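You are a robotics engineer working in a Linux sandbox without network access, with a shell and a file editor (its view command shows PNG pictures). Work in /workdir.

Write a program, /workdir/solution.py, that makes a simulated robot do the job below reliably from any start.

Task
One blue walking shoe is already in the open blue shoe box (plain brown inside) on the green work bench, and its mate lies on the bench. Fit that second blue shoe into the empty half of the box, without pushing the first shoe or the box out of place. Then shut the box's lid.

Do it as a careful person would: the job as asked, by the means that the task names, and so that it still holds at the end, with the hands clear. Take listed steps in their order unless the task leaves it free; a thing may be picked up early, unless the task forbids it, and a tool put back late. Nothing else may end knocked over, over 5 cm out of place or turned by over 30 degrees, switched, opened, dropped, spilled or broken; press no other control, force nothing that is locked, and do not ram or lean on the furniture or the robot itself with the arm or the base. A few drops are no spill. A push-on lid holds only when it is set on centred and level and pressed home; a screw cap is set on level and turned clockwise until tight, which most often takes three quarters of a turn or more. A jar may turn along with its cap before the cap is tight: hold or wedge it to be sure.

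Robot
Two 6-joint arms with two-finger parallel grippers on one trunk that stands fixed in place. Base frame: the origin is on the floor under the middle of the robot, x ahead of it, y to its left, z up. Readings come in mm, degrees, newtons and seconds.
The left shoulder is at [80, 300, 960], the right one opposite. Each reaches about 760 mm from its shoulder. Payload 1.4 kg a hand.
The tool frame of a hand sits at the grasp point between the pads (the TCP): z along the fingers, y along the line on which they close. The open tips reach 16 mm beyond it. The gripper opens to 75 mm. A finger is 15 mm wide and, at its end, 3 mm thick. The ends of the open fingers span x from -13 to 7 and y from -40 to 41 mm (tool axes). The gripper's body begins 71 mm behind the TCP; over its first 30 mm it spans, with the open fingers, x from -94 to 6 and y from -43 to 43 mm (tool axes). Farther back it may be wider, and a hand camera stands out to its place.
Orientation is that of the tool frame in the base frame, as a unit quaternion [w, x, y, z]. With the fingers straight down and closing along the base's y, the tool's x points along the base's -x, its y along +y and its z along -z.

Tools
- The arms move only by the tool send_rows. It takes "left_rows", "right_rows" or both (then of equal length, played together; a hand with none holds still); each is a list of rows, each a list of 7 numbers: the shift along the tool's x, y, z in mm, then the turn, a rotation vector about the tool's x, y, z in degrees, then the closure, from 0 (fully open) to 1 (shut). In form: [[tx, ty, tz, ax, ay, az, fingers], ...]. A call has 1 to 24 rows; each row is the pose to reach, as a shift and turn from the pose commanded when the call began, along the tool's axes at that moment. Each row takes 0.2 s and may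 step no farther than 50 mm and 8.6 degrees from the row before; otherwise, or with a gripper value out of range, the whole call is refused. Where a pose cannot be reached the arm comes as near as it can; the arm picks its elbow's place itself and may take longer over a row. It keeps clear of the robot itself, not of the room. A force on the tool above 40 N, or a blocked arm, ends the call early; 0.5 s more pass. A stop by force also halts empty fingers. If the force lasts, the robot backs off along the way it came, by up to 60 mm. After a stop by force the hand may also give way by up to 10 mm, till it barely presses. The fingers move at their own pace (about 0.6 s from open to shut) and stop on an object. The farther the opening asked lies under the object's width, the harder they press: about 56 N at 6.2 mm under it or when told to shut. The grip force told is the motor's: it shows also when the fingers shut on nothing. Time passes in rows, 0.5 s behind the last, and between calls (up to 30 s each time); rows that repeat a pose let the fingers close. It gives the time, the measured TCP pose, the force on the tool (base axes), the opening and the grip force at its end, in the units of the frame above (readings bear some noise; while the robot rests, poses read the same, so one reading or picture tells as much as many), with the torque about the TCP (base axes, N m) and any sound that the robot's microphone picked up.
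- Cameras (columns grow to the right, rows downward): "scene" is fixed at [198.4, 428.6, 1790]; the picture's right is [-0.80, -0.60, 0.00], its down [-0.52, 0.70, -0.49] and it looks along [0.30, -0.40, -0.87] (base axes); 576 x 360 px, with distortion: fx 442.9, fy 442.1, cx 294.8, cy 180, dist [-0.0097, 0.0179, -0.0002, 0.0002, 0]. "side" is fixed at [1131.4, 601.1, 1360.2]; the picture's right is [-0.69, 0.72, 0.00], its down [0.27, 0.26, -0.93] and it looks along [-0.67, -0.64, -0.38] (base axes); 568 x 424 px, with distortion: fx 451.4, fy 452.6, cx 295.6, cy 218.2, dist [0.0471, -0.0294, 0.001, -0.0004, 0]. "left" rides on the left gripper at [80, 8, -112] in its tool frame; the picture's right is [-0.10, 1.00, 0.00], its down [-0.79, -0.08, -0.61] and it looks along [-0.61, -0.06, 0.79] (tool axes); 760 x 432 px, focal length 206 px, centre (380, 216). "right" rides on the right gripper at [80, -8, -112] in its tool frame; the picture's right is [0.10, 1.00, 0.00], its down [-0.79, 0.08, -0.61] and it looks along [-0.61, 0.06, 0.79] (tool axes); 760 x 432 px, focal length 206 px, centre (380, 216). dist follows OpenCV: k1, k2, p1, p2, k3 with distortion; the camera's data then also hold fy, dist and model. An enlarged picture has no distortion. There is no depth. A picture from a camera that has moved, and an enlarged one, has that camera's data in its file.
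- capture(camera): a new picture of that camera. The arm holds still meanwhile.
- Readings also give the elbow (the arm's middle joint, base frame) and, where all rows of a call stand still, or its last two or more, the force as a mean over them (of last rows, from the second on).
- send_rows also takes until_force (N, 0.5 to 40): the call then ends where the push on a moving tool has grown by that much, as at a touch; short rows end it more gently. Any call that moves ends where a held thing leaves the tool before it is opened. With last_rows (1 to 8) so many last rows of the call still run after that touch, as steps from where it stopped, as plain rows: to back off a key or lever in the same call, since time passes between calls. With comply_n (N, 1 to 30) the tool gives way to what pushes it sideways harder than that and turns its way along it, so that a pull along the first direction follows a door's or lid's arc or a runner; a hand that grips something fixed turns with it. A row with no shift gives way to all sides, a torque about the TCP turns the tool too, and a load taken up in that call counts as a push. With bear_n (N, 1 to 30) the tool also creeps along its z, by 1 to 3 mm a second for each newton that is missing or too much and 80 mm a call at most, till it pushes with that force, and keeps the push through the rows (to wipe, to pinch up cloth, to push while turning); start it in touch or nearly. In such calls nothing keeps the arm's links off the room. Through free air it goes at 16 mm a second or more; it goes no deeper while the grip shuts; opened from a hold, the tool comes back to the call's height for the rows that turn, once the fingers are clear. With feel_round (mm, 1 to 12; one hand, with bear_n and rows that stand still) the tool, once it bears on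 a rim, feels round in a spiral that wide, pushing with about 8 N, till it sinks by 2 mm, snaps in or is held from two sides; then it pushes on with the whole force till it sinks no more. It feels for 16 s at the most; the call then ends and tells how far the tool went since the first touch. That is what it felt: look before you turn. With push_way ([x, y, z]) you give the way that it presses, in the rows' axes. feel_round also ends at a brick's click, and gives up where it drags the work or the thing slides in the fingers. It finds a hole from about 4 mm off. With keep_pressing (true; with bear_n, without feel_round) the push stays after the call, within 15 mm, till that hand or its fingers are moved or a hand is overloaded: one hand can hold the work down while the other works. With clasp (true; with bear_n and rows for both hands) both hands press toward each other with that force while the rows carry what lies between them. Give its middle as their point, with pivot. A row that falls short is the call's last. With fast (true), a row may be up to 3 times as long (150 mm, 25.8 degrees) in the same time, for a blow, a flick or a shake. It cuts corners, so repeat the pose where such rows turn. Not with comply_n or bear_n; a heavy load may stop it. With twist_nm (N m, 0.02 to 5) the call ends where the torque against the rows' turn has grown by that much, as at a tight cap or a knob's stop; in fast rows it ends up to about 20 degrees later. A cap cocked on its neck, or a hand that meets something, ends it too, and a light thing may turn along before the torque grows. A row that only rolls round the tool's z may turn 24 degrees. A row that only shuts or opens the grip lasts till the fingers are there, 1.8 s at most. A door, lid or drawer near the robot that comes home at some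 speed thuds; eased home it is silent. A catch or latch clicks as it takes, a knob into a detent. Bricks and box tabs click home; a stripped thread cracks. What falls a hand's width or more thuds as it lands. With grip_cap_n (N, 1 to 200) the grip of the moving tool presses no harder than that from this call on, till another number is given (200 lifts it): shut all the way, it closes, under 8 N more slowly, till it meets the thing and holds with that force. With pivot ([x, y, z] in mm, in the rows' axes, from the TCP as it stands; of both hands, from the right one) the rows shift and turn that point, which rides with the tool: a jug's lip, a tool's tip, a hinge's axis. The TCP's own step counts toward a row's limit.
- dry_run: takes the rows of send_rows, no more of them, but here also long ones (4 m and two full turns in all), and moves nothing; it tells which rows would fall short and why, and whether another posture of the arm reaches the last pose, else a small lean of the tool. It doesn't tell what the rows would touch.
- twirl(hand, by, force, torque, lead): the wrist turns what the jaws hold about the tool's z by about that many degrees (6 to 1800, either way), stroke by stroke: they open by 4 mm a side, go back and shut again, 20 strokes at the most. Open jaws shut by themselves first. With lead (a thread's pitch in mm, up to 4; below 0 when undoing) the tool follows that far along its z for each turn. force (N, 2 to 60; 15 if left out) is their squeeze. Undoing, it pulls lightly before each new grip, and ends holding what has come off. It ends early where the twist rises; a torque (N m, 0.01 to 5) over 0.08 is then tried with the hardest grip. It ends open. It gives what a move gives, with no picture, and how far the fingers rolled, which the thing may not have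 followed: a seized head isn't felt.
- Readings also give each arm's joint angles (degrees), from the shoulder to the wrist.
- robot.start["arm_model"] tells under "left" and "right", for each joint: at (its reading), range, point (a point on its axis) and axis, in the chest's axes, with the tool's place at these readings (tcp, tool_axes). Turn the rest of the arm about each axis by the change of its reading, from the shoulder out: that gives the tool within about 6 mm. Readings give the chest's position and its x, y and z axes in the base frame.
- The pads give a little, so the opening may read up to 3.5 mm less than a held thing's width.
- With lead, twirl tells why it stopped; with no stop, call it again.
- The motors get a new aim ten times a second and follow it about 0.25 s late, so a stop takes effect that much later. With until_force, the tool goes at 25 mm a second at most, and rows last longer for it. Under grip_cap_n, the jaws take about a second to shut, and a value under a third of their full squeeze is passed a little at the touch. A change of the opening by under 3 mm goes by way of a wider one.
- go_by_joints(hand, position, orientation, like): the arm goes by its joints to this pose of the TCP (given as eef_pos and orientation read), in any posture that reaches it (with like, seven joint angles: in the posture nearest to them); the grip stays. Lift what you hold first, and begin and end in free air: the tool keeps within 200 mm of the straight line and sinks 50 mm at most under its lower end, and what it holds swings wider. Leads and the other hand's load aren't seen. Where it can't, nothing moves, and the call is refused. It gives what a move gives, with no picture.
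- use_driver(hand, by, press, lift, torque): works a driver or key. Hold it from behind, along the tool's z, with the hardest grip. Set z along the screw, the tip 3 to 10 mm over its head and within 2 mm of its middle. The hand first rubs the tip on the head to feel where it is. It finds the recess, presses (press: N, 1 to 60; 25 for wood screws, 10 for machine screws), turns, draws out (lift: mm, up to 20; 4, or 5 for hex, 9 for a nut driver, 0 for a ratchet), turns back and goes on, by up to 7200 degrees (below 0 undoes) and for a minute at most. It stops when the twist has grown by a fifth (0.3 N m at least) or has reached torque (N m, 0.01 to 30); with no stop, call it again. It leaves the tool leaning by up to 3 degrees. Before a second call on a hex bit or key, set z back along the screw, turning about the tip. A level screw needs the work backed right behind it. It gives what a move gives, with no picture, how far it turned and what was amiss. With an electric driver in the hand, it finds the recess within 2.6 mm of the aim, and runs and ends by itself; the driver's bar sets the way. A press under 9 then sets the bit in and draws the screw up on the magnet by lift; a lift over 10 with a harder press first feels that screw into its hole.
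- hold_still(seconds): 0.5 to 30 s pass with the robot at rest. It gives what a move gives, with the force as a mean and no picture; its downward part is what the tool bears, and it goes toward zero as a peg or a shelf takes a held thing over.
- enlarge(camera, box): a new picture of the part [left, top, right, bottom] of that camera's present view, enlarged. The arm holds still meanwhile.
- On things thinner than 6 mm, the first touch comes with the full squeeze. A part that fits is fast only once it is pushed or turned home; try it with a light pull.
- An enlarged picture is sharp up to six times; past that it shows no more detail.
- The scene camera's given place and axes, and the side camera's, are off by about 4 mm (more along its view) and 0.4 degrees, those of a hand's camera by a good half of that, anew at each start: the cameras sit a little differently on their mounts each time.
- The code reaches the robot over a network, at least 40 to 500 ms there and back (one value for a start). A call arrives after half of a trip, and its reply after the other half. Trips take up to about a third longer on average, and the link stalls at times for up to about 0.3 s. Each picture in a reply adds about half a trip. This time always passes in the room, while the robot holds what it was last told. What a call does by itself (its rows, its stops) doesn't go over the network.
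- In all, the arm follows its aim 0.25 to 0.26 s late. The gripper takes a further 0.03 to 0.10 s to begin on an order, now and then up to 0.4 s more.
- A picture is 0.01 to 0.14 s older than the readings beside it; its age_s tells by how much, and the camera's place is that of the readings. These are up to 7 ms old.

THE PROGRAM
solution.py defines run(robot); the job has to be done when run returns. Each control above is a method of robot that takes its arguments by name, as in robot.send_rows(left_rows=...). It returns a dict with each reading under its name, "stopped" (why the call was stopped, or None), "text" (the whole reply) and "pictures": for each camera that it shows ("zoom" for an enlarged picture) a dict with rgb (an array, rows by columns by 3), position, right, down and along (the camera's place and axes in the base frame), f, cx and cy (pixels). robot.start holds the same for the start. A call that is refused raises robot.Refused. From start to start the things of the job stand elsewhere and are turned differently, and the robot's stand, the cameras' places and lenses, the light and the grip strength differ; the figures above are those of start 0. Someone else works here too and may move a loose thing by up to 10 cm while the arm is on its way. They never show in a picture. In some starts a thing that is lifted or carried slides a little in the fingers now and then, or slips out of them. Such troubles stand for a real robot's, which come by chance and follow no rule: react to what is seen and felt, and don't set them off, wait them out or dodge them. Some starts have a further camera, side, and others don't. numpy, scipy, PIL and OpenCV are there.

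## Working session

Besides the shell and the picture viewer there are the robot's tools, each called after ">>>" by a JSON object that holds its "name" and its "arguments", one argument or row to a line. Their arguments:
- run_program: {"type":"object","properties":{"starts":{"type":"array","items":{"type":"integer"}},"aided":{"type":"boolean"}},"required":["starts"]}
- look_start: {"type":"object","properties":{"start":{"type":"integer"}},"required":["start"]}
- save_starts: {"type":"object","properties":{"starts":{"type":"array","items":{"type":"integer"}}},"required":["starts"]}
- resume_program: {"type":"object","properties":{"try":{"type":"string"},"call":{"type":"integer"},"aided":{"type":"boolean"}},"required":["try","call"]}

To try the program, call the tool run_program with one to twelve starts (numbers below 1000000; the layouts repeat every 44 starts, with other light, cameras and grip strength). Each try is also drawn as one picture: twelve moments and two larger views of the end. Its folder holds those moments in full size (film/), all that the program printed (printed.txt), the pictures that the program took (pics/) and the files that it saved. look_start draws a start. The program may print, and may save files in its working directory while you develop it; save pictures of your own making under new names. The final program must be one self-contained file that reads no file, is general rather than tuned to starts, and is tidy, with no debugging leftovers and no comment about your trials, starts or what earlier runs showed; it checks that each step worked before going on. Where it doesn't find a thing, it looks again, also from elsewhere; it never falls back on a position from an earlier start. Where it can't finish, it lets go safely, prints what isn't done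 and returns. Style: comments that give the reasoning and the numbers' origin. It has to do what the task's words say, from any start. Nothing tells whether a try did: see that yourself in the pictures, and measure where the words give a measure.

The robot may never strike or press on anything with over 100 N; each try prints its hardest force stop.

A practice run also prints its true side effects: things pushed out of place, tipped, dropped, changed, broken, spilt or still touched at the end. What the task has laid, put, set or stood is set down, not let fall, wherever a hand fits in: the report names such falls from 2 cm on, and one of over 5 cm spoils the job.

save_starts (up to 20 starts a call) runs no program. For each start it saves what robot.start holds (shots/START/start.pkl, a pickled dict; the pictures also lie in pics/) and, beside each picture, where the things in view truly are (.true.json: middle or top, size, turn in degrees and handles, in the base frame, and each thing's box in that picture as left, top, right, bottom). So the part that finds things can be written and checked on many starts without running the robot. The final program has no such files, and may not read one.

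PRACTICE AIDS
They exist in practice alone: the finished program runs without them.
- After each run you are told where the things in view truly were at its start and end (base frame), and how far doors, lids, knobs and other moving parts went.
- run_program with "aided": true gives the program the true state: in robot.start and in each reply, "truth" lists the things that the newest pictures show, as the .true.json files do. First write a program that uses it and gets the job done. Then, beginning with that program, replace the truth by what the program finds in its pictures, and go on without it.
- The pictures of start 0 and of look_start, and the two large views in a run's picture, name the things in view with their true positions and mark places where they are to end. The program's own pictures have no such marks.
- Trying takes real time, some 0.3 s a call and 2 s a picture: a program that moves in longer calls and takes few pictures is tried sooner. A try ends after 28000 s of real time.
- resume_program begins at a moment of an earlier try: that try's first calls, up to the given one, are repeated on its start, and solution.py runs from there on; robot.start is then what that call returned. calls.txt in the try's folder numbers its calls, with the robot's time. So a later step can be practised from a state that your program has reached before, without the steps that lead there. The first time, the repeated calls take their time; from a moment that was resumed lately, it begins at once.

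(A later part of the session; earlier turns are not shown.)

```bash
cd /workdir/dev; cat src/a_*.py src/b_*.py src/c_*.py
```

```text
"""Put the second blue shoe into the empty half of the shoe box and shut the lid.

Shapes of the box and the shoes are fitted to the camera pictures.  The same fit tells how far the
cameras and hands are from where they are read.  The shoe is pinched by the wall of its collar, which
leaves room for the fingers inside the box.  The arms are short, so a planner chooses hand and pinch;
where no single pinch serves, it has the shoe set down on the bench and taken anew.  A fingertip then
swings the lid over.  Each step ends with a look, and is done again if it has not worked.

Units: mm and degrees.
"""
import contextlib
import itertools
from collections import namedtuple

import cv2
import numpy as np
from scipy import ndimage
from scipy.interpolate import CubicSpline
from scipy.spatial import ConvexHull
from scipy.spatial.distance import cdist
from scipy.spatial.transform import Rotation


class Trouble(Exception):
    """A step of the job could not be done."""


# ---------------------------------------------------------------------------------------------
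# Poses: 4 x 4 matrices.  All helpers take stacks of them as well.
# ---------------------------------------------------------------------------------------------

X, Y, Z = np.eye(3)
inverse = np.linalg.inv


def length(vectors):
    return np.linalg.norm(vectors, axis=-1)


def shift(vector):
    vector = np.asarray(vector, float)
    pose = np.tile(np.eye(4), vector.shape[:-1] + (1, 1))
    pose[..., :3, 3] = vector
    return pose


def turn(vector):
    """The pose that turns by a rotation vector."""
    vector = np.asarray(vector, float)
    pose = shift(np.zeros_like(vector))
    matrices = Rotation.from_rotvec(vector.reshape(-1, 3), degrees=True).as_matrix()
    pose[..., :3, :3] = matrices.reshape(vector.shape + (3,))
    return pose


def about(axis, angle):
    return turn(np.multiply.outer(angle, axis))


def turn_of(pose):
    return Rotation.from_matrix(pose[..., :3, :3]).as_rotvec(degrees=True)


def place_of(pose):
    return pose[..., :3, 3]


def tilt_of(pose):
    return np.degrees(np.arccos(np.clip(pose[..., 2, 2], -1, 1)))


def heading_of(pose):
    return np.degrees(np.arctan2(pose[..., 1, 0], pose[..., 0, 0]))


def apply(pose, points):
    return np.asarray(points, float) @ np.swapaxes(pose[..., :3, :3], -1, -2) + pose[..., None, :3, 3]


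def turned_in_place(pose, vector):
    """The pose turned about its own origin by a rotation vector in the base's axes."""
    return shift(place_of(pose)) @ turn(vector) @ shift(-place_of(pose)) @ pose


def between(first, last, count):
    """So many poses on the straight way from one pose to another, both included."""
    part = np.linspace(0, 1, count)
    swing = np.multiply.outer(part, turn_of(inverse(first) @ last))
    return shift(np.multiply.outer(part, place_of(last) - place_of(first))) @ first @ turn(swing)


def grid(*axes):
    return np.array(list(itertools.product(*axes)), float)


# ---------------------------------------------------------------------------------------------
# The things.  Their sizes were measured in enlarged pictures.
# ---------------------------------------------------------------------------------------------

BENCH_Z = 780.0

# Box frame: origin under its middle, x along it, the hinge on the +y side.
BOX_X, BOX_Y, BOX_H = 156.0, 111.0, 106.0       # half length, half width, height
CARD_THICKNESS = 4.0
BAND = (8.0, 38.0)                              # heights of the cream band round the blue walls
HINGE_H = 112.0                                 # of the shut lid's upper face
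LID_DEPTH = 212.0                               # from the hinge to the fold of its tuck-in flap
FLAP_INSET, FLAP_DEPTH = 6.5, 28.0              # the flap is narrower than the lid by the inset a side
LID_BAND = (148.0, 192.0)                       # the lid's cream band, from the hinge
LID_OPEN = 150.0                                # where the hinge ends
LID_UPRIGHT = 100.0                             # the fold's friction holds the lid from 70 to 110
LID_TIPPED = 52.0                               # well past that, so its own weight takes it home
LID_SHUT = 3.5                                  # half the angle at which it would stand on its flap

# Shoe frame: origin under its middle, toe to +x.  Rings from the sole up to the collar's inner
# edge, each as x, half width and z at nine stations from the toe to the heel.
SHOE_RINGS = np.array([
    [[125, 113, 79, 36, -9, -53, -91, -116, -125],
     [0, 27, 42, 42.5, 35, 33.5, 34, 23, 0], [6.5, 4, 1.5, 1.5, 2, 1.5, 1, 1, 1]],
    [[125, 113, 79, 36, -9, -54, -91, -117, -125],
     [0, 27, 42, 43, 35, 33, 33.5, 22.5, 0], [16.5, 14, 11.5, 11.5, 12, 11.5, 11, 10.5, 10.5]],
    [[122, 110, 78, 36, -8, -53, -90, -114, -122],
     [0, 24.5, 39, 39.5, 32, 30.5, 31, 21, 0], [22, 20, 17.5, 17.5, 18, 17.5, 17, 16.5, 16]],
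    [[103, 91, 63, 23, -19, -59, -92, -115, -122],
     [0, 20, 33.5, 37, 31.5, 30.5, 30.5, 19, 0], [45, 44.5, 42.5, 39.5, 36, 34, 35, 36, 36.5]],
    [[54, 46, 26, -2, -35, -66, -94, -114, -121],
     [0, 12, 23, 29, 30.5, 31, 28, 17.5, 0], [58.5, 56.5, 54.5, 54.5, 52, 51, 54, 57, 57.5]],
    [[-1, -5, -16, -31, -50, -72, -94, -112, -119],
     [0, 9.5, 17.5, 23, 26, 25.5, 21.5, 12.5, 0], [78, 77.5, 73.5, 69.5, 66.5, 67, 71, 76, 78]],
    [[-5, -9, -18, -33, -50, -71, -92, -108, -114],
     [0, 8.5, 15, 20, 22.5, 22, 18, 10, 0], [76, 74.5, 70.5, 66, 63.5, 64, 68.5, 74, 76.5]],
]).transpose(0, 2, 1)
SHOE_BEND = [0.7, 1.9, 4.3, 2.7, -2.6]          # the middle line's y: a polynomial in x / 125 ...
SHOE_LEAN = 0.036                               # ... plus so much of z
SHOE_MIDDLE = np.array([0.0, 0.0, 35.0])
RING_POINTS = 32

# A shoe in the box's frame: in the middle of either half, with its toe to either end.
IN_BOX = np.array([shift([0, half * (BOX_Y - CARD_THICKNESS) / 2, CARD_THICKNESS]) @ about(Z, heading)
                   for half in (1, -1) for heading in (0, 180)])

UNKNOWN, BLUE, WHITE, DARK, CARD = range(5)     # what a face looks like


def on_bench(x, y, heading):
    return shift(np.stack(np.broadcast_arrays(x, y, BENCH_Z), -1)) @ about(Z, heading)


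def stood_up(pose):
    return on_bench(*place_of(pose)[:2], heading_of(pose))


def lid_frame(box, angle):
    """Origin in the hinge's middle; the lid lies along -y, and z points out of its blue face."""
    return box @ shift([0, BOX_Y, HINGE_H]) @ about(-X, angle)


class Mesh:
    """Triangles with a look for either side, and their edges with the faces that meet there."""

    def __init__(self, points, quads, fronts, backs):
        self.points = np.asarray(points, float)
        self.faces = np.asarray(quads)[:, [[0, 1, 2], [0, 2, 3]]].reshape(-1, 3)
        self.front, self.back = np.repeat(fronts, 2), np.repeat(backs, 2)
        beside = {}
        for index, face in enumerate(self.faces):
            for edge in itertools.combinations(sorted(face), 2):
                beside.setdefault(edge, []).append(index)
        self.edges = np.array(list(beside))
        self.beside = np.array([(faces[0], faces[-1]) for faces in beside.values()])

    @classmethod
    def of_panels(cls, panels):
        corners, fronts, backs = zip(*panels)
        points, index = np.unique(np.reshape(corners, (-1, 3)), axis=0, return_inverse=True)
        return cls(points, index.reshape(-1, 4), fronts, backs)


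def shoe_surface():
    """The right shoe as rings of points, from the bottom up."""
    closed = np.concatenate([SHOE_RINGS, (SHOE_RINGS * [1, -1, 1])[:, -2::-1]], axis=1)
    stations = np.linspace(0, 1, closed.shape[1])
    rings = CubicSpline(stations, closed, axis=1, bc_type="periodic")(np.arange(RING_POINTS) / RING_POINTS)
    upper = CubicSpline(np.arange(4), rings[2:6])(np.linspace(0, 3, 8))
    rings = np.concatenate([rings[:2], upper, rings[6:]])
    rings[..., 1] += np.polyval(SHOE_BEND, rings[..., 0] / 125) + SHOE_LEAN * rings[..., 2]
    return rings


def shoe_mesh(rings):
    """White up to the third ring, blue above it and dark inside."""
    n = RING_POINTS
    sole = [(i, n - 1 - i, n - 2 - i, i + 1) for i in range(n // 2 - 1)]
    sides = [(j + i, j + (i + 1) % n, j + n + (i + 1) % n, j + n + i)
             for j in range(0, n * (len(rings) - 1), n) for i in range(n)]
    fronts = [WHITE] * (len(sole) + 2 * n) + [BLUE] * (len(sides) - 2 * n)
    return Mesh(rings.reshape(-1, 3), sole + sides, fronts, [DARK] * len(fronts))


def box_mesh():
    corners = [(-BOX_X, -BOX_Y), (BOX_X, -BOX_Y), (BOX_X, BOX_Y), (-BOX_X, BOX_Y)]
    heights = (0, *BAND, BOX_H)
    panels = [([(*corner, 0) for corner in corners[::-1]], BLUE, CARD)]
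    for a, b in zip(corners, corners[1:] + corners[:1]):
        for low, high, look in zip(heights, heights[1:], (BLUE, WHITE, BLUE)):
            panels.append(([(*a, low), (*b, low), (*b, high), (*a, high)], look, CARD))
    return Mesh.of_panels(panels)


def lid_mesh():
    x, y = BOX_X - FLAP_INSET, -LID_DEPTH
    panels = [([(-x, y, -FLAP_DEPTH), (x, y, -FLAP_DEPTH), (x, y, 0), (-x, y, 0)], CARD, CARD)]
    depths = (0, *LID_BAND, LID_DEPTH)
    for near, far, look in zip(depths, depths[1:], (BLUE, WHITE, BLUE)):
        panels.append(([(-BOX_X, -far, 0), (BOX_X, -far, 0), (BOX_X, -near, 0), (-BOX_X, -near, 0)], look, CARD))
    return Mesh.of_panels(panels)


SHOE_SURFACE = shoe_surface()
RIGHT_SHOE = shoe_mesh(SHOE_SURFACE)
LEFT_SHOE = shoe_mesh(SHOE_SURFACE[:, ::-1] * [1, -1, 1])
BOX, LID = box_mesh(), lid_mesh()

# For clearances, things at rest are blocks (low corner, high corner) and moving ones are balls.
WALL_BLOCKS = [((-BOX_X, -BOX_Y, 0), (BOX_X, CARD_THICKNESS - BOX_Y, BOX_H)),
               ((-BOX_X, BOX_Y - CARD_THICKNESS, 0), (BOX_X, BOX_Y, BOX_H)),
               ((-BOX_X, -BOX_Y, 0), (CARD_THICKNESS - BOX_X, BOX_Y, BOX_H)),
               ((BOX_X - CARD_THICKNESS, -BOX_Y, 0), (BOX_X, BOX_Y, BOX_H))]
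LID_BLOCKS = [((-BOX_X, -LID_DEPTH, -2), (BOX_X, 0, 2)),
              ((-BOX_X, -LID_DEPTH, -FLAP_DEPTH), (BOX_X, FLAP_INSET - LID_DEPTH, 0))]
SHOE_BLOCKS = [((-125, -35, 0), (5, 33, 78)), ((0, -44, 0), (125, 44, 40)), ((0, -30, 0), (80, 30, 66))]
SHOE_BALLS = np.concatenate([
    np.c_[SHOE_SURFACE[1, :, :2] * [0.93, 0.8], np.full((RING_POINTS, 2), 9.0)],
    [(-95, 0, 48, 30), (-60, 0, 36, 33), (-15, 0, 42, 35), (25, 0, 35, 35), (60, 0, 29, 29), (95, 3, 25, 24)]])


# ---------------------------------------------------------------------------------------------
# The arms.  Lengths and ranges are those of robot.start["arm_model"].  A posture is six angles,
# counted alike for both arms: swing, shoulder, elbow, wrist pitch, wrist yaw and roll.
# ---------------------------------------------------------------------------------------------

SIDE = {"left": 1, "right": -1}
OTHER = {"left": "right", "right": "left"}
SHOULDER_OUT, UPPER_ARM, FOREARM, WRIST = 20.0, 264.0, 252.2, 74.0
ELBOW_STRAIGHT = 13.76      # the forearm is cranked, so the elbow reads this when the arm is straight
WRIST_TO_TCP = np.array([44.0, 0.0, 166.3])
# The elbow stops 14 degrees short of straight, where small steps would need large swings.
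LOWEST = np.array([-120, -70, ELBOW_STRAIGHT + 14, -88, -88, -118])
HIGHEST = np.array([120, 118, 175, 88, 88, 118])
# Roughly how far the hand travels for a degree of each joint.
MM_PER_DEGREE = np.array([8.0, 8.0, 6.5, 4.5, 3.5, 2.5])
FULL_GAP = 75.0

# Balls (x, y, z, radius) that cover the hand, in the tool frame, after the gripper's given sizes and its
# outline in pictures.  A finger is a wedge that widens toward -x; its y counts outward from its pad.
FINGER_BALLS = np.array([(x, y, z, radius) for z, y, radius, xs in (
    (13, 1.5, 3.5, (-8, 1)), (2, 3, 5, (-13, -1)), (-12, 5, 6.5, (-24, -12, -1)),
    (-27, 8, 9, (-37, -20, -4)), (-45, 12, 12, (-52, -30, -6)), (-60, 13, 13, (-80, -56, -32, -6))) for x in xs])
BODY_BALLS = np.array([(x, y, -68, 13) for x in (-81, -56, -32, -6) for y in (-30, 30)]
                      + [(-84, 0, -88, 18), (-8, 0, -68, 15)]
                      + [(-44, 0, z, 31) for z in (-95, -120, -145, -175)]
                      + [(x, 0, -120, 8) for x in range(-4, 70, 14)])       # the camera's stalk
FINGERS = 2 * len(FINGER_BALLS)         # an arm's balls begin with so many for the fingers,
HAND = FINGERS + len(BODY_BALLS) + 1    # and with so many for the whole hand and its camera
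FOOT_BALLS = np.array([(0, 0, -60, 42), (15, 0, 0, 48)])        # about arm_base
TRUNK_FRONT = 170.0
TRUNK_BLOCKS = [((-100, -430, 0), (TRUNK_FRONT, 430, 875)), ((-65, -30, 0), (0, 30, 2000))]     # beam and mast


def arm_base(hand):
    return np.array([60.0, 300.0 * SIDE[hand], 960.0])


def arm_frames(hand, posture):
    """Poses of the shoulder, the elbow, the wrist's pitch and yaw joints, and the tool."""
    swing, lift, bend, pitch, yaw, roll = np.moveaxis(np.asarray(posture, float), -1, 0)
    shoulder = shift(arm_base(hand)) @ about(Z, swing) @ shift(SHOULDER_OUT * X) @ about(Y, lift)
    elbow = shoulder @ shift(UPPER_ARM * Z) @ about(Y, bend - ELBOW_STRAIGHT)
    wrist = elbow @ shift(FOREARM * Z) @ about(Y, pitch + ELBOW_STRAIGHT)
    palm = wrist @ shift(WRIST * Z)
    return shoulder, elbow, wrist, palm, palm @ about(-X, yaw) @ about(Z, roll) @ shift(WRIST_TO_TCP)


def tool_of(hand, posture):
    return arm_frames(hand, posture)[-1]


def posture_for(hand, tool):
    """The elbow-up posture for a tool pose.  Out of reach, the elbow comes out straight."""
    axes = tool[..., :3, :3]
    x, y, z = np.moveaxis(place_of(tool) - axes @ WRIST_TO_TCP - arm_base(hand), -1, 0)
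    swing = np.arctan2(y, x)
    axes = about(-Z, np.degrees(swing))[..., :3, :3] @ axes
    yaw = np.arcsin(np.clip(axes[..., 1, 2], -1, 1))
    roll = np.arctan2(axes[..., 1, 0], axes[..., 1, 1])
    slope = np.arctan2(axes[..., 0, 2], axes[..., 2, 2]) % (2 * np.pi)
    out, up = np.hypot(x, y) - SHOULDER_OUT - WRIST * np.sin(slope), z - WRIST * np.cos(slope)
    cosine = (out ** 2 + up ** 2 - UPPER_ARM ** 2 - FOREARM ** 2) / (2 * UPPER_ARM * FOREARM)
    bend = np.arccos(np.clip(cosine, -1, 1))
    lift = np.arctan2(out, up) - np.arctan2(FOREARM * np.sin(bend), UPPER_ARM + FOREARM * np.cos(bend))
    bend = bend + np.radians(ELBOW_STRAIGHT)
    return np.degrees(np.stack([swing, lift, bend, slope - lift - bend, yaw, roll], -1))


def slack_of(posture):
    """Degrees left to the nearest limit.  Near straight, the elbow's gain little reach, so count less."""
    return np.minimum((posture - LOWEST) * [1, 1, 0.45, 1, 1, 1], HIGHEST - posture).min(-1)


def travel(first, last):
    return length((last - first) * MM_PER_DEGREE)


def moved_balls(pose, balls):
    centres = apply(pose, balls[:, :3])
    return np.concatenate([centres, np.broadcast_to(balls[:, 3:], centres.shape[:-1] + (1,))], -1)


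def hand_balls(hand, gap):
    finger = FINGER_BALLS + [0, gap / 2, 0, 0]
    fingers = np.stack([finger, finger * [1, -1, 1, 1]], 1).reshape(-1, 4)
    return np.concatenate([fingers, BODY_BALLS, [(90, 8 * SIDE[hand], -119, 17)]])


def arm_balls(hand, posture, gap):
    """Balls that cover a whole arm, in the base frame."""
    shoulder, elbow, _, palm, tool = arm_frames(hand, posture)
    upper_arm = np.array([(0, 0, 110, 34), (0, 0, 180, 34), (0, 0, UPPER_ARM, 50)])
    forearm = np.array([(-45, 0, 45, 42), (-35, 0, 105, 30), (-23, 0, 155, 30), (-11, 0, 205, 32),
                        (0, 0, FOREARM, 44)])
    yaw_motor = np.array([(-60.0, 0, -4, 41)])
    return np.concatenate([moved_balls(tool, hand_balls(hand, gap)), moved_balls(palm, yaw_motor),
                           moved_balls(elbow, forearm), moved_balls(shoulder, upper_arm)], -2)
```

```bash
cd /workdir/dev; cat src/d_*.py
```

```text
# ---------------------------------------------------------------------------------------------
# Pictures, and the outlines that things ought to have in them
# ---------------------------------------------------------------------------------------------

def soft_step(value):
    return 0.5 + 0.5 * np.tanh(value)


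def hues_of(rgb):
    """Logarithms of blue over red, green over red and brightness: shade changes only the last."""
    logs = np.log(cv2.GaussianBlur(rgb.astype(np.float32), (0, 0), 0.8) + 10)
    return np.dstack([logs[..., 2] - logs[..., 0], logs[..., 1] - logs[..., 0], logs.mean(2)])


def colour_cast(picture):
    """A camera's tint, from the floor, walls and robot that fill the lighter half of a whole picture."""
    hues = hues_of(picture["rgb"])[::4, ::4].reshape(-1, 3)
    light = hues[hues[:, 2] > np.median(hues[:, 2])]
    # They are white to beige, so the bluer of them are taken; the limits guard against a view full of wood.
    return np.clip(np.percentile(light, 65, axis=0), [-0.22, -0.08, 0], [0.08, 0.06, 0])


class View:
    """One picture, free of distortion, with maps of how blue and how card-like its pixels are."""

    def __init__(self, camera, picture, cast, carrier):
        self.camera, self.focal = camera, picture["f"]
        self.centre = np.array([picture["cx"], picture["cy"]]) - 0.5
        pose = shift(picture["position"])
        pose[:3, :3] = Rotation.from_matrix(np.c_[picture["right"], picture["down"], picture["along"]]).as_matrix()
        self.pose, self.mount = pose, inverse(carrier) @ pose
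        rgb = np.ascontiguousarray(picture["rgb"])
        if picture.get("dist") is not None:
            lens, ideal = ([[self.focal, 0, self.centre[0]], [0, fy, self.centre[1]], [0, 0, 1]]
                           for fy in (picture["fy"], self.focal))
            rgb = cv2.undistort(rgb, np.array(lens), np.array(picture["dist"], float), None, np.array(ideal))
        self.size = np.array(rgb.shape[1::-1])
        blue_red, green_red, light = np.moveaxis(hues_of(rgb) - cast, -1, 0)
        # Against the cast, blue things lie near +0.45 in blue over red; card near -0.28, and near -0.11
        # in green over red, where the bench is over 0 and wood under -0.25.
        blue = soft_step((blue_red - 0.2) / 0.09)
        card = soft_step((-0.09 - blue_red) / 0.06) * soft_step((0.11 - np.abs(green_red + 0.12)) / 0.03)
        self.maps = np.dstack([blue, card, blue_red, 1.5 * green_red, 0.5 * light]).astype(np.float32)

    @property
    def eye(self):
        return place_of(self.pose)

    def depth(self, points):
        return (points - self.eye) @ self.pose[:3, 2]

    def project(self, points):
        local = (points - self.eye) @ self.pose[:3, :3]
        return self.centre + self.focal * local[..., :2] / np.maximum(local[..., 2:], 1)

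    def rays(self, pixels):
        return np.c_[(pixels - self.centre) / self.focal, np.ones(len(pixels))] @ self.pose[:3, :3].T

    def shows(self, pixels, border=6):
        return ((pixels > border) & (pixels < self.size - border)).all(-1)

    def sample(self, pixels):
        pixels = np.clip(pixels, -9, 9999).astype(np.float32)
        return np.dstack([cv2.remap(self.maps[..., part], pixels, None, cv2.INTER_LINEAR,
                                    borderMode=cv2.BORDER_REPLICATE) for part in (slice(0, 2), slice(2, 5))])


def first_hits(eye, rays, things):
    """The depth at which each ray first meets one of the (mesh, pose) pairs, and the look there."""
    depths, looks = np.full(len(rays), np.inf), np.full(len(rays), UNKNOWN)
    rays = rays.astype(np.float32)
    for mesh, pose in things:
        a, b, c = (apply(pose, mesh.points) - eye).astype(np.float32)[mesh.faces.T]
        normal = np.cross(b - a, c - a)
        offset = (normal * a).sum(1)
        inside = np.ones((len(rays), len(a)), bool)
        for p, q in ((a, b), (b, c), (c, a)):
            inside &= rays @ (np.cross(p, q - p).T * np.sign(offset)) > 0
        ray, face = np.nonzero(inside)
        depth = offset[face] / (rays[ray] * normal[face]).sum(1)
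        np.minimum.at(depths, ray, depth)
        nearest = depth <= depths[ray]
        looks[ray[nearest]] = np.where(offset < 0, mesh.front, mesh.back)[face[nearest]]
    return depths, looks


def ball_hits(eye, rays, balls):
    """The depth at which each ray first meets a ball, leaving out those of the camera's own mount."""
    balls = balls[length(balls[:, :3] - eye) > balls[:, 3] + 25]
    centres = balls[:, :3] - eye
    along = (rays / length(rays)[:, None]) @ centres.T
    reach = balls[:, 3] + 0.008 * length(centres)       # a fixed camera sees the arm a little off
    hit = (along > 0) & ((centres ** 2).sum(1) - along ** 2 < reach ** 2)
    return np.where(hit, along - balls[:, 3], np.inf).min(1, initial=np.inf) / length(rays)


def outline_of(view, mesh, pose, things, spacing, aside):
    """Points on the visible edges of a thing: their places, their normals in the picture, and the
    looks that lie so many pixels to either side."""
    points = apply(pose, mesh.points)
    a, b, c = points[mesh.faces.T]
    looks = np.where((np.cross(b - a, c - a) * (a - view.eye)).sum(1) < 0, mesh.front, mesh.back)
    one, other = mesh.beside.T
    first, last = points[mesh.edges[(one == other) | (looks[one] != looks[other])].T]
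    # Cut the edges into short pieces, then keep those that fall at even steps in the picture.
    pieces = np.ceil(length(last - first) / 3).astype(int)
    edge = np.repeat(np.arange(len(pieces)), pieces)
    step = ((last - first) / pieces[:, None])[edge]
    places = first[edge] + step * (np.arange(len(edge)) - (np.cumsum(pieces) - pieces)[edge] + 0.5)[:, None]
    pixels = view.project(places)
    tangents = view.project(places + step) - pixels
    spans = length(tangents) * (view.shows(pixels) & (view.depth(places) > 25))
    keep = np.diff(np.floor(np.cumsum(spans) / spacing), prepend=0) > 0
    places, pixels = places[keep], pixels[keep]
    normals = tangents[keep, ::-1] * [1, -1] / spans[keep, None]
    rays = view.rays(np.concatenate([pixels, pixels - aside * normals, pixels + aside * normals]))
    depths, sides = (part.reshape(3, -1) for part in first_hits(view.eye, rays, things))
    keep = (depths[0] > view.depth(places) - 3) & ((sides[1] != sides[2]) | (sides[1] == CARD))
    return places[keep], normals[keep], sides[1:, keep].T


def edge_evidence(before, after, sides):
    """From 0 to 1: how well pairs of samples, a row for each edge point, show the expected edge."""
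    change = after - before
    contrast = np.tanh((change[..., 2:] ** 2).sum(-1) / 0.15 ** 2)      # a 15 % step stands out of the grain

    def toward(look):
        return ((sides[:, 1] == look).astype(np.float32) - (sides[:, 0] == look))[:, None]

    card = np.where(sides[:, :1] == CARD, before[..., 1], 1) * np.where(sides[:, 1:] == CARD, after[..., 1], 1)
    # Blue is rare in the room, and so the best sign; a white edge is the weakest.
    return np.select(
        [toward(BLUE) != 0, (sides == CARD).any(1)[:, None], toward(WHITE) != 0],
        [np.clip(1.4 * toward(BLUE) * change[..., 0], 0, 1), 0.9 * card * contrast,
         0.6 * contrast * (toward(WHITE) * change[..., 4] > 0) * (1 - np.abs(change[..., 0]))])


# ---------------------------------------------------------------------------------------------
# What is where
# ---------------------------------------------------------------------------------------------

MESHES = {"box": BOX, "lid": LID, "first shoe": LEFT_SHOE, "shoe": RIGHT_SHOE}
BOX_PARTS = ("box", "lid", "first shoe")
CAMERAS = ("scene", "side", "left", "right")

# How far each part may be from where it is thought to be: three shifts and three turns, in its axes.
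# For cameras and hands these are the robot's stated errors; for things, about a step of their search.
SPREADS = {
    "scene": (4, 4, 4, 0.25, 0.25, 0.25), "side": (4, 4, 4, 0.25, 0.25, 0.25),
    "left": (4, 4, 4, 2.8, 2.8, 2.8), "right": (4, 4, 4, 2.8, 2.8, 2.8),
    "box": (8, 8, 0, 0, 0, 2.5), "lid": (0, 0, 0, 3, 0, 0),
    "first shoe": (3, 3, 0, 0, 0, 1), "shoe": (8, 8, 0, 0, 0, 4)}
HELD_SPREAD = (4, 3, 4, 5, 5, 5)
TOPPLED_SPREAD = (8, 8, 8, 10, 6, 6)
TOPPLED_TURNS = np.array([about(Z, heading) @ about(Y, pitch) @ about(X, roll)
                          for heading, pitch, roll in grid(range(0, 360, 15), (-22, 0, 22), range(-98, 99, 28))])
BENCH_CELLS = np.arange(100, 950, 10), np.arange(-750, 750, 10)     # x and y of all that the arms reach


def nudge(six):
    return shift(six[:3]) @ turn(six[3:])


class World:
    """The poses of things, hands and cameras, each in the frame of what carries it.

    A hand's or a fixed camera's own pose is its error against its reading.
    """

    def __init__(self):
        self.read = {}          # tool poses and fixed cameras' places as the robot tells them
        self.postures, self.gaps = {}, {}
        self.own = {name: np.eye(4) for name in CAMERAS}
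        # The box is first sought as an open one with a shoe in it; lid and shoe are then fitted in turn.
        self.own.update({"lid": lid_frame(np.eye(4), LID_OPEN), "first shoe": IN_BOX[0]})
        self.carrier = {"lid": "box", "first shoe": "box"}
        self.inside = self.bare = None      # see map_bench
        self.random = np.random.default_rng(0)

    def pose(self, name):
        if name in self.carrier:
            return self.pose(self.carrier[name]) @ self.own[name]
        return self.read.get(name, np.eye(4)) @ self.own[name]

    def things(self, but=()):
        """The mesh and the pose of each thing that has been found."""
        known = [name for name in MESHES if name in self.own and self.carrier.get(name, name) in self.own]
        return {name: (MESHES[name], self.pose(name)) for name in known if name not in but}

    @property
    def lid_angle(self):
        return (np.degrees(np.arctan2(self.own["lid"][1, 2], self.own["lid"][1, 1])) + 90) % 360 - 90

    @lid_angle.setter
    def lid_angle(self, angle):
        self.own["lid"] = lid_frame(np.eye(4), angle)

    @property
    def empty_half(self):
        """The sign of y, in the box's frame, of the half that the first shoe leaves free."""
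        return -np.sign(self.own["first shoe"][1, 3])

    def arm(self, hand):
        return arm_balls(hand, self.postures[hand], self.gaps[hand])

    def robot(self):
        """Both arms' balls, with those of the hands where the hands truly are."""
        parts = []
        for hand in SIDE:
            balls = moved_balls(self.pose(hand), hand_balls(hand, self.gaps[hand]))
            parts += [balls, self.arm(hand)[len(balls):]]
        return np.concatenate(parts)

    def aim(self, views):
        for view in views:
            view.pose = self.pose(view.camera) @ view.mount

    def spread(self, name):
        if name == "shoe" and name in self.carrier:
            return HELD_SPREAD
        if name == "shoe" and tilt_of(self.own[name]) > 0.01:
            return TOPPLED_SPREAD
        return SPREADS[name]

    def edges(self, views):
        """For each view and thing: its visible edge points in its own frame, normals and sides."""
        self.aim(views)
        things, robot = self.things(), self.robot()
        for view, (name, (mesh, pose)) in itertools.product(views, things.items()):
            places, normals, sides = outline_of(view, mesh, pose, things.values(), 7, 1.5)
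            seen = ball_hits(view.eye, view.rays(view.project(places)), robot) > view.depth(places)
            if seen.any():
                yield view, name, apply(inverse(pose), places[seen]), normals[seen], sides[seen]

    def fit(self, views):
        """Moves things, hands and cameras till the outlines lie on the edges in all the pictures.

        Gives, for each camera and thing, the evidence at each point of the outline that is in view.
        """
        cameras = sorted({view.camera for view in views})
        names = cameras + list(self.things())
        spreads = np.array([self.spread(name) for name in names], float)
        free = spreads > 0
        owner = np.nonzero(free)[0]
        expected = {name: np.eye(4) if name in cameras else self.own[name] for name in names}

        def adopt(unknowns):
            """The unknowns count in spreads.  A held shoe turns about the pinch."""
            moves = np.zeros_like(spreads)
            moves[free] = unknowns * spreads[free]
            for name, move in zip(names, map(nudge, moves)):
                self.own[name] = move @ expected[name] if self.carrier.get(name) in SIDE else expected[name] @ move
            self.aim(views)

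        def across(unknowns):
            adopt(unknowns)
            return np.concatenate([(view.project(apply(self.pose(name), places)) * normals).sum(1)
                                   for view, name, places, normals, _ in edges])

        unknowns = np.zeros(len(owner))
        # Each round looks for the edges within fewer pixels of the outlines.  Within a round, the pull of
        # an edge fades over a distance that shrinks from a wide to a narrow part of the spreads.
        for reach, wide, narrow in ((60, 0.6, 0.25), (36, 0.35, 0.12), (16, 0.12, 0.03), (9, 0.03, 0.01)):
            adopt(unknowns)
            edges = list(self.edges(views))
            if not edges:
                return {}
            offsets = np.arange(-reach, reach + 1.0)
            evidence, blur = [], []
            for view, name, places, normals, sides in edges:
                places = apply(self.pose(name), places)
                steps = np.arange(-reach - 1.5, reach + 2)[:, None]
                strip = view.sample(view.project(places)[:, None] + steps * normals[:, None])
                evidence.append(edge_evidence(strip[:, :-3], strip[:, 3:], sides))
                blur.append(np.hypot(1.0, view.focal / view.depth(places)))     # a pixel, and 1 mm of shape
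            evidence, blur = np.concatenate(evidence), np.concatenate(blur)
            here = across(unknowns)
            slopes = np.stack([across(unknowns + 0.01 * one) - here for one in np.eye(len(owner))], 1) / 0.01
            change = np.zeros(len(owner))
            if reach > 30:
                for index, name in enumerate(names):
                    if name in SIDE:
                        change[owner == index] = self.best_guess(evidence, slopes[:, owner == index], wide / 0.6)
            for scale in np.geomspace(wide, narrow, 7):
                sigma = np.hypot(scale * length(slopes), blur)[:, None]
                nearby = evidence * np.exp(-0.5 * ((offsets - (slopes @ change)[:, None]) / sigma) ** 2)
                mass = nearby.sum(1) + 1e-9
                # Neighbouring points err alike, so each counts as a third of a measurement.
                weighted = slopes.T * (mass / (mass + 0.6) / sigma[:, 0] ** 2 / 3)
                change = np.linalg.solve(weighted @ slopes + np.eye(len(owner)),
                                         weighted @ (nearby @ offsets / mass) - unknowns)
            unknowns = unknowns + change
        adopt(unknowns)
        found, ends = {}, np.cumsum([len(edge[2]) for edge in edges])
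        for (view, name, *_), part in zip(edges, np.split(nearby.max(1), ends)):
            found[view.camera, name] = np.r_[found.get((view.camera, name), []), part]
        return found

    def best_guess(self, evidence, slopes, scale):
        """A hand may be off so far that edges get mixed up, so many guesses at its error are tried."""
        moved = np.flatnonzero(length(slopes) > 0.5)
        table = ndimage.gaussian_filter1d(ndimage.maximum_filter1d(evidence[moved], 5, axis=1), 2.5, axis=1)
        table[:, [0, -1]] = table.mean(1, keepdims=True)
        best = np.zeros((1, slopes.shape[1]))
        for step in (1.0, 0.35, 0.15):
            guesses = self.random.choice(best, 1200) + scale * step * self.random.normal(size=(1200, best.shape[1]))
            columns = np.rint(slopes[moved] @ guesses.T + table.shape[1] // 2).clip(0, table.shape[1] - 1)
            score = np.take_along_axis(table, columns.astype(int), 1).sum(0) - (guesses ** 2).sum(1)
            best = guesses[np.argsort(-score)[:20]]
        return best[0]

    def in_sight(self, view, points, robot, but=()):
        """Which points a view shows, with the things and these balls of the robot in its way."""
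        pixels = view.project(points)
        rays, depths = view.rays(pixels), view.depth(points)
        nearest, _ = first_hits(view.eye, rays, self.things(but).values())
        return view.shows(pixels) & (depths > 0) & (depths < np.minimum(nearest, ball_hits(view.eye, rays, robot)))

    def hiding(self, view, but):
        """Coarse maps of a view: the depth of what is known to be there, and where that is blue."""
        columns, rows = np.meshgrid(*(np.arange(2, size, 4) for size in view.size))
        rays = view.rays(np.c_[columns.ravel(), rows.ravel()])
        depths, looks = first_hits(view.eye, rays, self.things(but).values())
        depths = np.minimum(depths, ball_hits(view.eye, rays, self.robot()))
        blue = cv2.dilate((looks == BLUE).reshape(rows.shape).astype(np.uint8), np.ones((3, 3), np.uint8))
        return depths.reshape(rows.shape), blue > 0

    def sweep(self, view, parts, turns, places, but):
        """Scores of a group of (mesh, pose) parts, for each of these turns at each of these places."""
        hidden_from, taken = self.hiding(view, but)
        scores = np.zeros((len(turns), len(places)))
        # An outline changes little with the place, so one serves all places that lie in much the same direction.
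        size = 0.3 * length(places.mean(0) - view.eye)
        cells = np.unique(np.floor(places / size), axis=0, return_inverse=True)[1].ravel()
        for cell, (index, turned) in itertools.product(np.unique(cells), enumerate(turns)):
            members = np.flatnonzero((cells == cell) & view.shows(view.project(places)) & (view.depth(places) > 80))
            if not len(members):
                continue
            middle = places[members].mean(0)
            mm = view.focal / view.depth(middle)
            things = [(mesh, shift(middle) @ turned @ pose) for mesh, pose in parts]
            outlines = [outline_of(view, mesh, pose, things, 16 * mm, 8 * mm) for mesh, pose in things]
            points, normals, sides = map(np.concatenate, zip(*outlines))
            if not len(points):
                continue
            points = points[:, None] + places[members] - middle
            pixels = view.project(points)
            aside = 8 * mm * normals[:, None]       # half a step of the places
            evidence = edge_evidence(view.sample(pixels - aside), view.sample(pixels + aside), sides)
            column, row = np.moveaxis(np.clip(pixels // 4, 0, np.array(taken.shape[::-1]) - 1).astype(int), -1, 0)
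            seen = view.shows(pixels) & (view.depth(points) < hidden_from[row, column] + 15) & ~taken[row, column]
            scores[index, members] = ((evidence - 0.15) * seen).sum(0)      # less what clutter gives by chance
        return scores

    def candidates(self, views, parts, turns, places, but, count):
        """The best few poses of a sweep through all views, no two of them alike."""
        self.aim(views)
        scores = np.zeros((len(turns), len(places)))
        for view in views:
            scores += self.sweep(view, parts, turns, places, but)
        for _ in range(count):
            index, place = np.unravel_index(np.argmax(scores), scores.shape)
            if scores[index, place] <= 0:
                return
            yield shift(places[place]) @ turns[index]
            alike = length(turn_of(inverse(turns[index]) @ turns)) < 25
            scores[np.ix_(alike, length(places - places[place]) < 45)] = 0

    def best_fit(self, views, name, poses, judged):
        """Fits from each of these poses of a thing, and from its last, and keeps the fit that explains most edges."""
        before, best = dict(self.own), (-np.inf, dict(self.own), {})
        for pose in list(poses) + ([before[name]] if name in before else []):
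            self.own = {**before, name: pose}
            found = self.fit(views)
            score = sum((part - 0.3).sum() for (_, thing), part in found.items() if thing in judged)
            if score > best[0]:
                best = score, self.own, found
        self.own = best[1]
        return best[2]

    def find_box(self, views):
        """Searches all the bench within the arms' reach for the box."""
        places = grid(np.arange(280, 860, 16), np.arange(-560, 560, 16), [BENCH_Z])
        parts = [(BOX, np.eye(4)), (LID, self.own["lid"]), (LEFT_SHOE, self.own["first shoe"])]
        poses = self.candidates(views, parts, about(Z, np.arange(0, 360, 6)), places, BOX_PARTS, 4)
        return self.best_fit(views, "box", poses, BOX_PARTS)

    def find_first_shoe(self, views):
        return self.best_fit(views, "first shoe", IN_BOX, ["first shoe"])

    def find_shoe(self, views):
        """Searches the bench and the box's empty half for the loose shoe, standing on its sole."""
        places = grid(np.arange(220, 860, 10), np.arange(-700, 700, 10), [BENCH_Z])
        x, y, _ = apply(inverse(self.pose("box")), places).T
        beside_box = (np.abs(x) > BOX_X + 25) | (np.abs(y) > BOX_Y + 25)
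        places = places[beside_box | (np.hypot(x, y - self.empty_half * BOX_Y / 2) < 30)]
        turns = about(Z, np.arange(0, 360, 10))
        poses = self.candidates(views, [(RIGHT_SHOE, np.eye(4))], turns, places, ["shoe"], 4)
        return self.best_fit(views, "shoe", poses, ["shoe"])

    def find_toppled_shoe(self, views, near):
        """Searches round a place, on the box too, for the shoe lying any way up."""
        places = grid(*(near[:2, None] + np.arange(-204, 205, 12)), BENCH_Z + np.arange(38, 150, 14))
        # So many turns can be tried only at the few places that lie amid blue which nothing else explains.
        self.aim(views)
        blueness = np.zeros(len(places))
        for view in views:
            blue = view.maps[2::4, 2::4, 0] * ~self.hiding(view, ["shoe"])[1]
            blue = ndimage.gaussian_filter(blue, 10 * view.focal / max(view.depth(near), 200), mode="constant")
            blueness += np.sqrt(ndimage.map_coordinates(blue, (view.project(places).T[::-1] - 2) / 4, order=1))
        places = places[np.argsort(-blueness)[:700]]
        poses = self.candidates(views, [(RIGHT_SHOE, shift(-SHOE_MIDDLE))], TOPPLED_TURNS, places, ["shoe"], 10)
        return self.best_fit(views, "shoe", [pose @ shift(-SHOE_MIDDLE) for pose in poses], ["shoe"])

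    def find_lid(self, views):
        """Searches the lid's whole swing for it."""
        box = self.pose("box")
        lids = lid_frame(box, np.arange(0, LID_OPEN + 1, 3))
        hinge = place_of(lids[:1])
        poses = self.candidates(views, [(LID, np.eye(4))], shift(-hinge) @ lids, hinge, ["lid"], 3)
        return self.best_fit(views, "lid", [inverse(box) @ pose for pose in poses], MESHES)

    def map_bench(self, view):
        """Maps how far each cell lies inside the bench's edge, and whether it is bare."""
        self.aim([view])
        points, shape = grid(*BENCH_CELLS, [BENCH_Z]), (len(BENCH_CELLS[0]), len(BENCH_CELLS[1]))
        hidden = ndimage.binary_dilation(~self.in_sight(view, points, self.robot()).reshape(shape), iterations=2)
        pixels = view.project(points)
        blue_red, green_red = np.moveaxis(view.sample(pixels.reshape(*shape, 2))[..., 2:4] / [1, 1.5], -1, 0)
        green = ndimage.median_filter(green_red - np.maximum(blue_red, 0), 3) > 0.025
        # The top is convex, so it goes on behind the work wherever there is green all round.
        known = np.argwhere(ndimage.binary_opening(green & ~hidden, np.ones((4, 4))))
        feet = [apply(self.pose("box"), BOX.points), apply(self.pose("shoe"), 0.7 * SHOE_SURFACE[0])]
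        hull = cv2.convexHull(np.concatenate([known, *map(bench_cell, feet)])[:, ::-1].astype(np.int32))
        top = cv2.fillConvexPoly(np.zeros(shape, np.uint8), hull, 1) > 0
        self.inside = 10 * (ndimage.distance_transform_edt(top) - ndimage.distance_transform_edt(~top))
        self.bare = 1.0 * (top & (green | hidden))


def bench_cell(points):
    return (points[..., :2] - [BENCH_CELLS[0][0], BENCH_CELLS[1][0]]) / 10


def read_map(bench_map, points):
    return ndimage.map_coordinates(bench_map, np.moveaxis(bench_cell(points), -1, 0), order=1, mode="nearest")


def agreement(found, name):
    """The mean evidence along a thing's outlines; little if too little of them is in view.

    Something unknown may stand before one camera, so the best one's word alone counts nearly as much.
    A wall seen edge-on gives no evidence, so what the box carries may speak for it too.
    """
    best = 0.0
    for things in ([name], BOX_PARTS if name == "box" else []):
        parts = [np.concatenate([[], *(found.get((camera, thing), []) for thing in things)]) for camera in CAMERAS]
        together = np.concatenate(parts)
        best = max(best, together.sum() / max(len(together), 40),
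                   *(part.sum() / max(len(part), 60) - 0.15 for part in parts))
    return best
```

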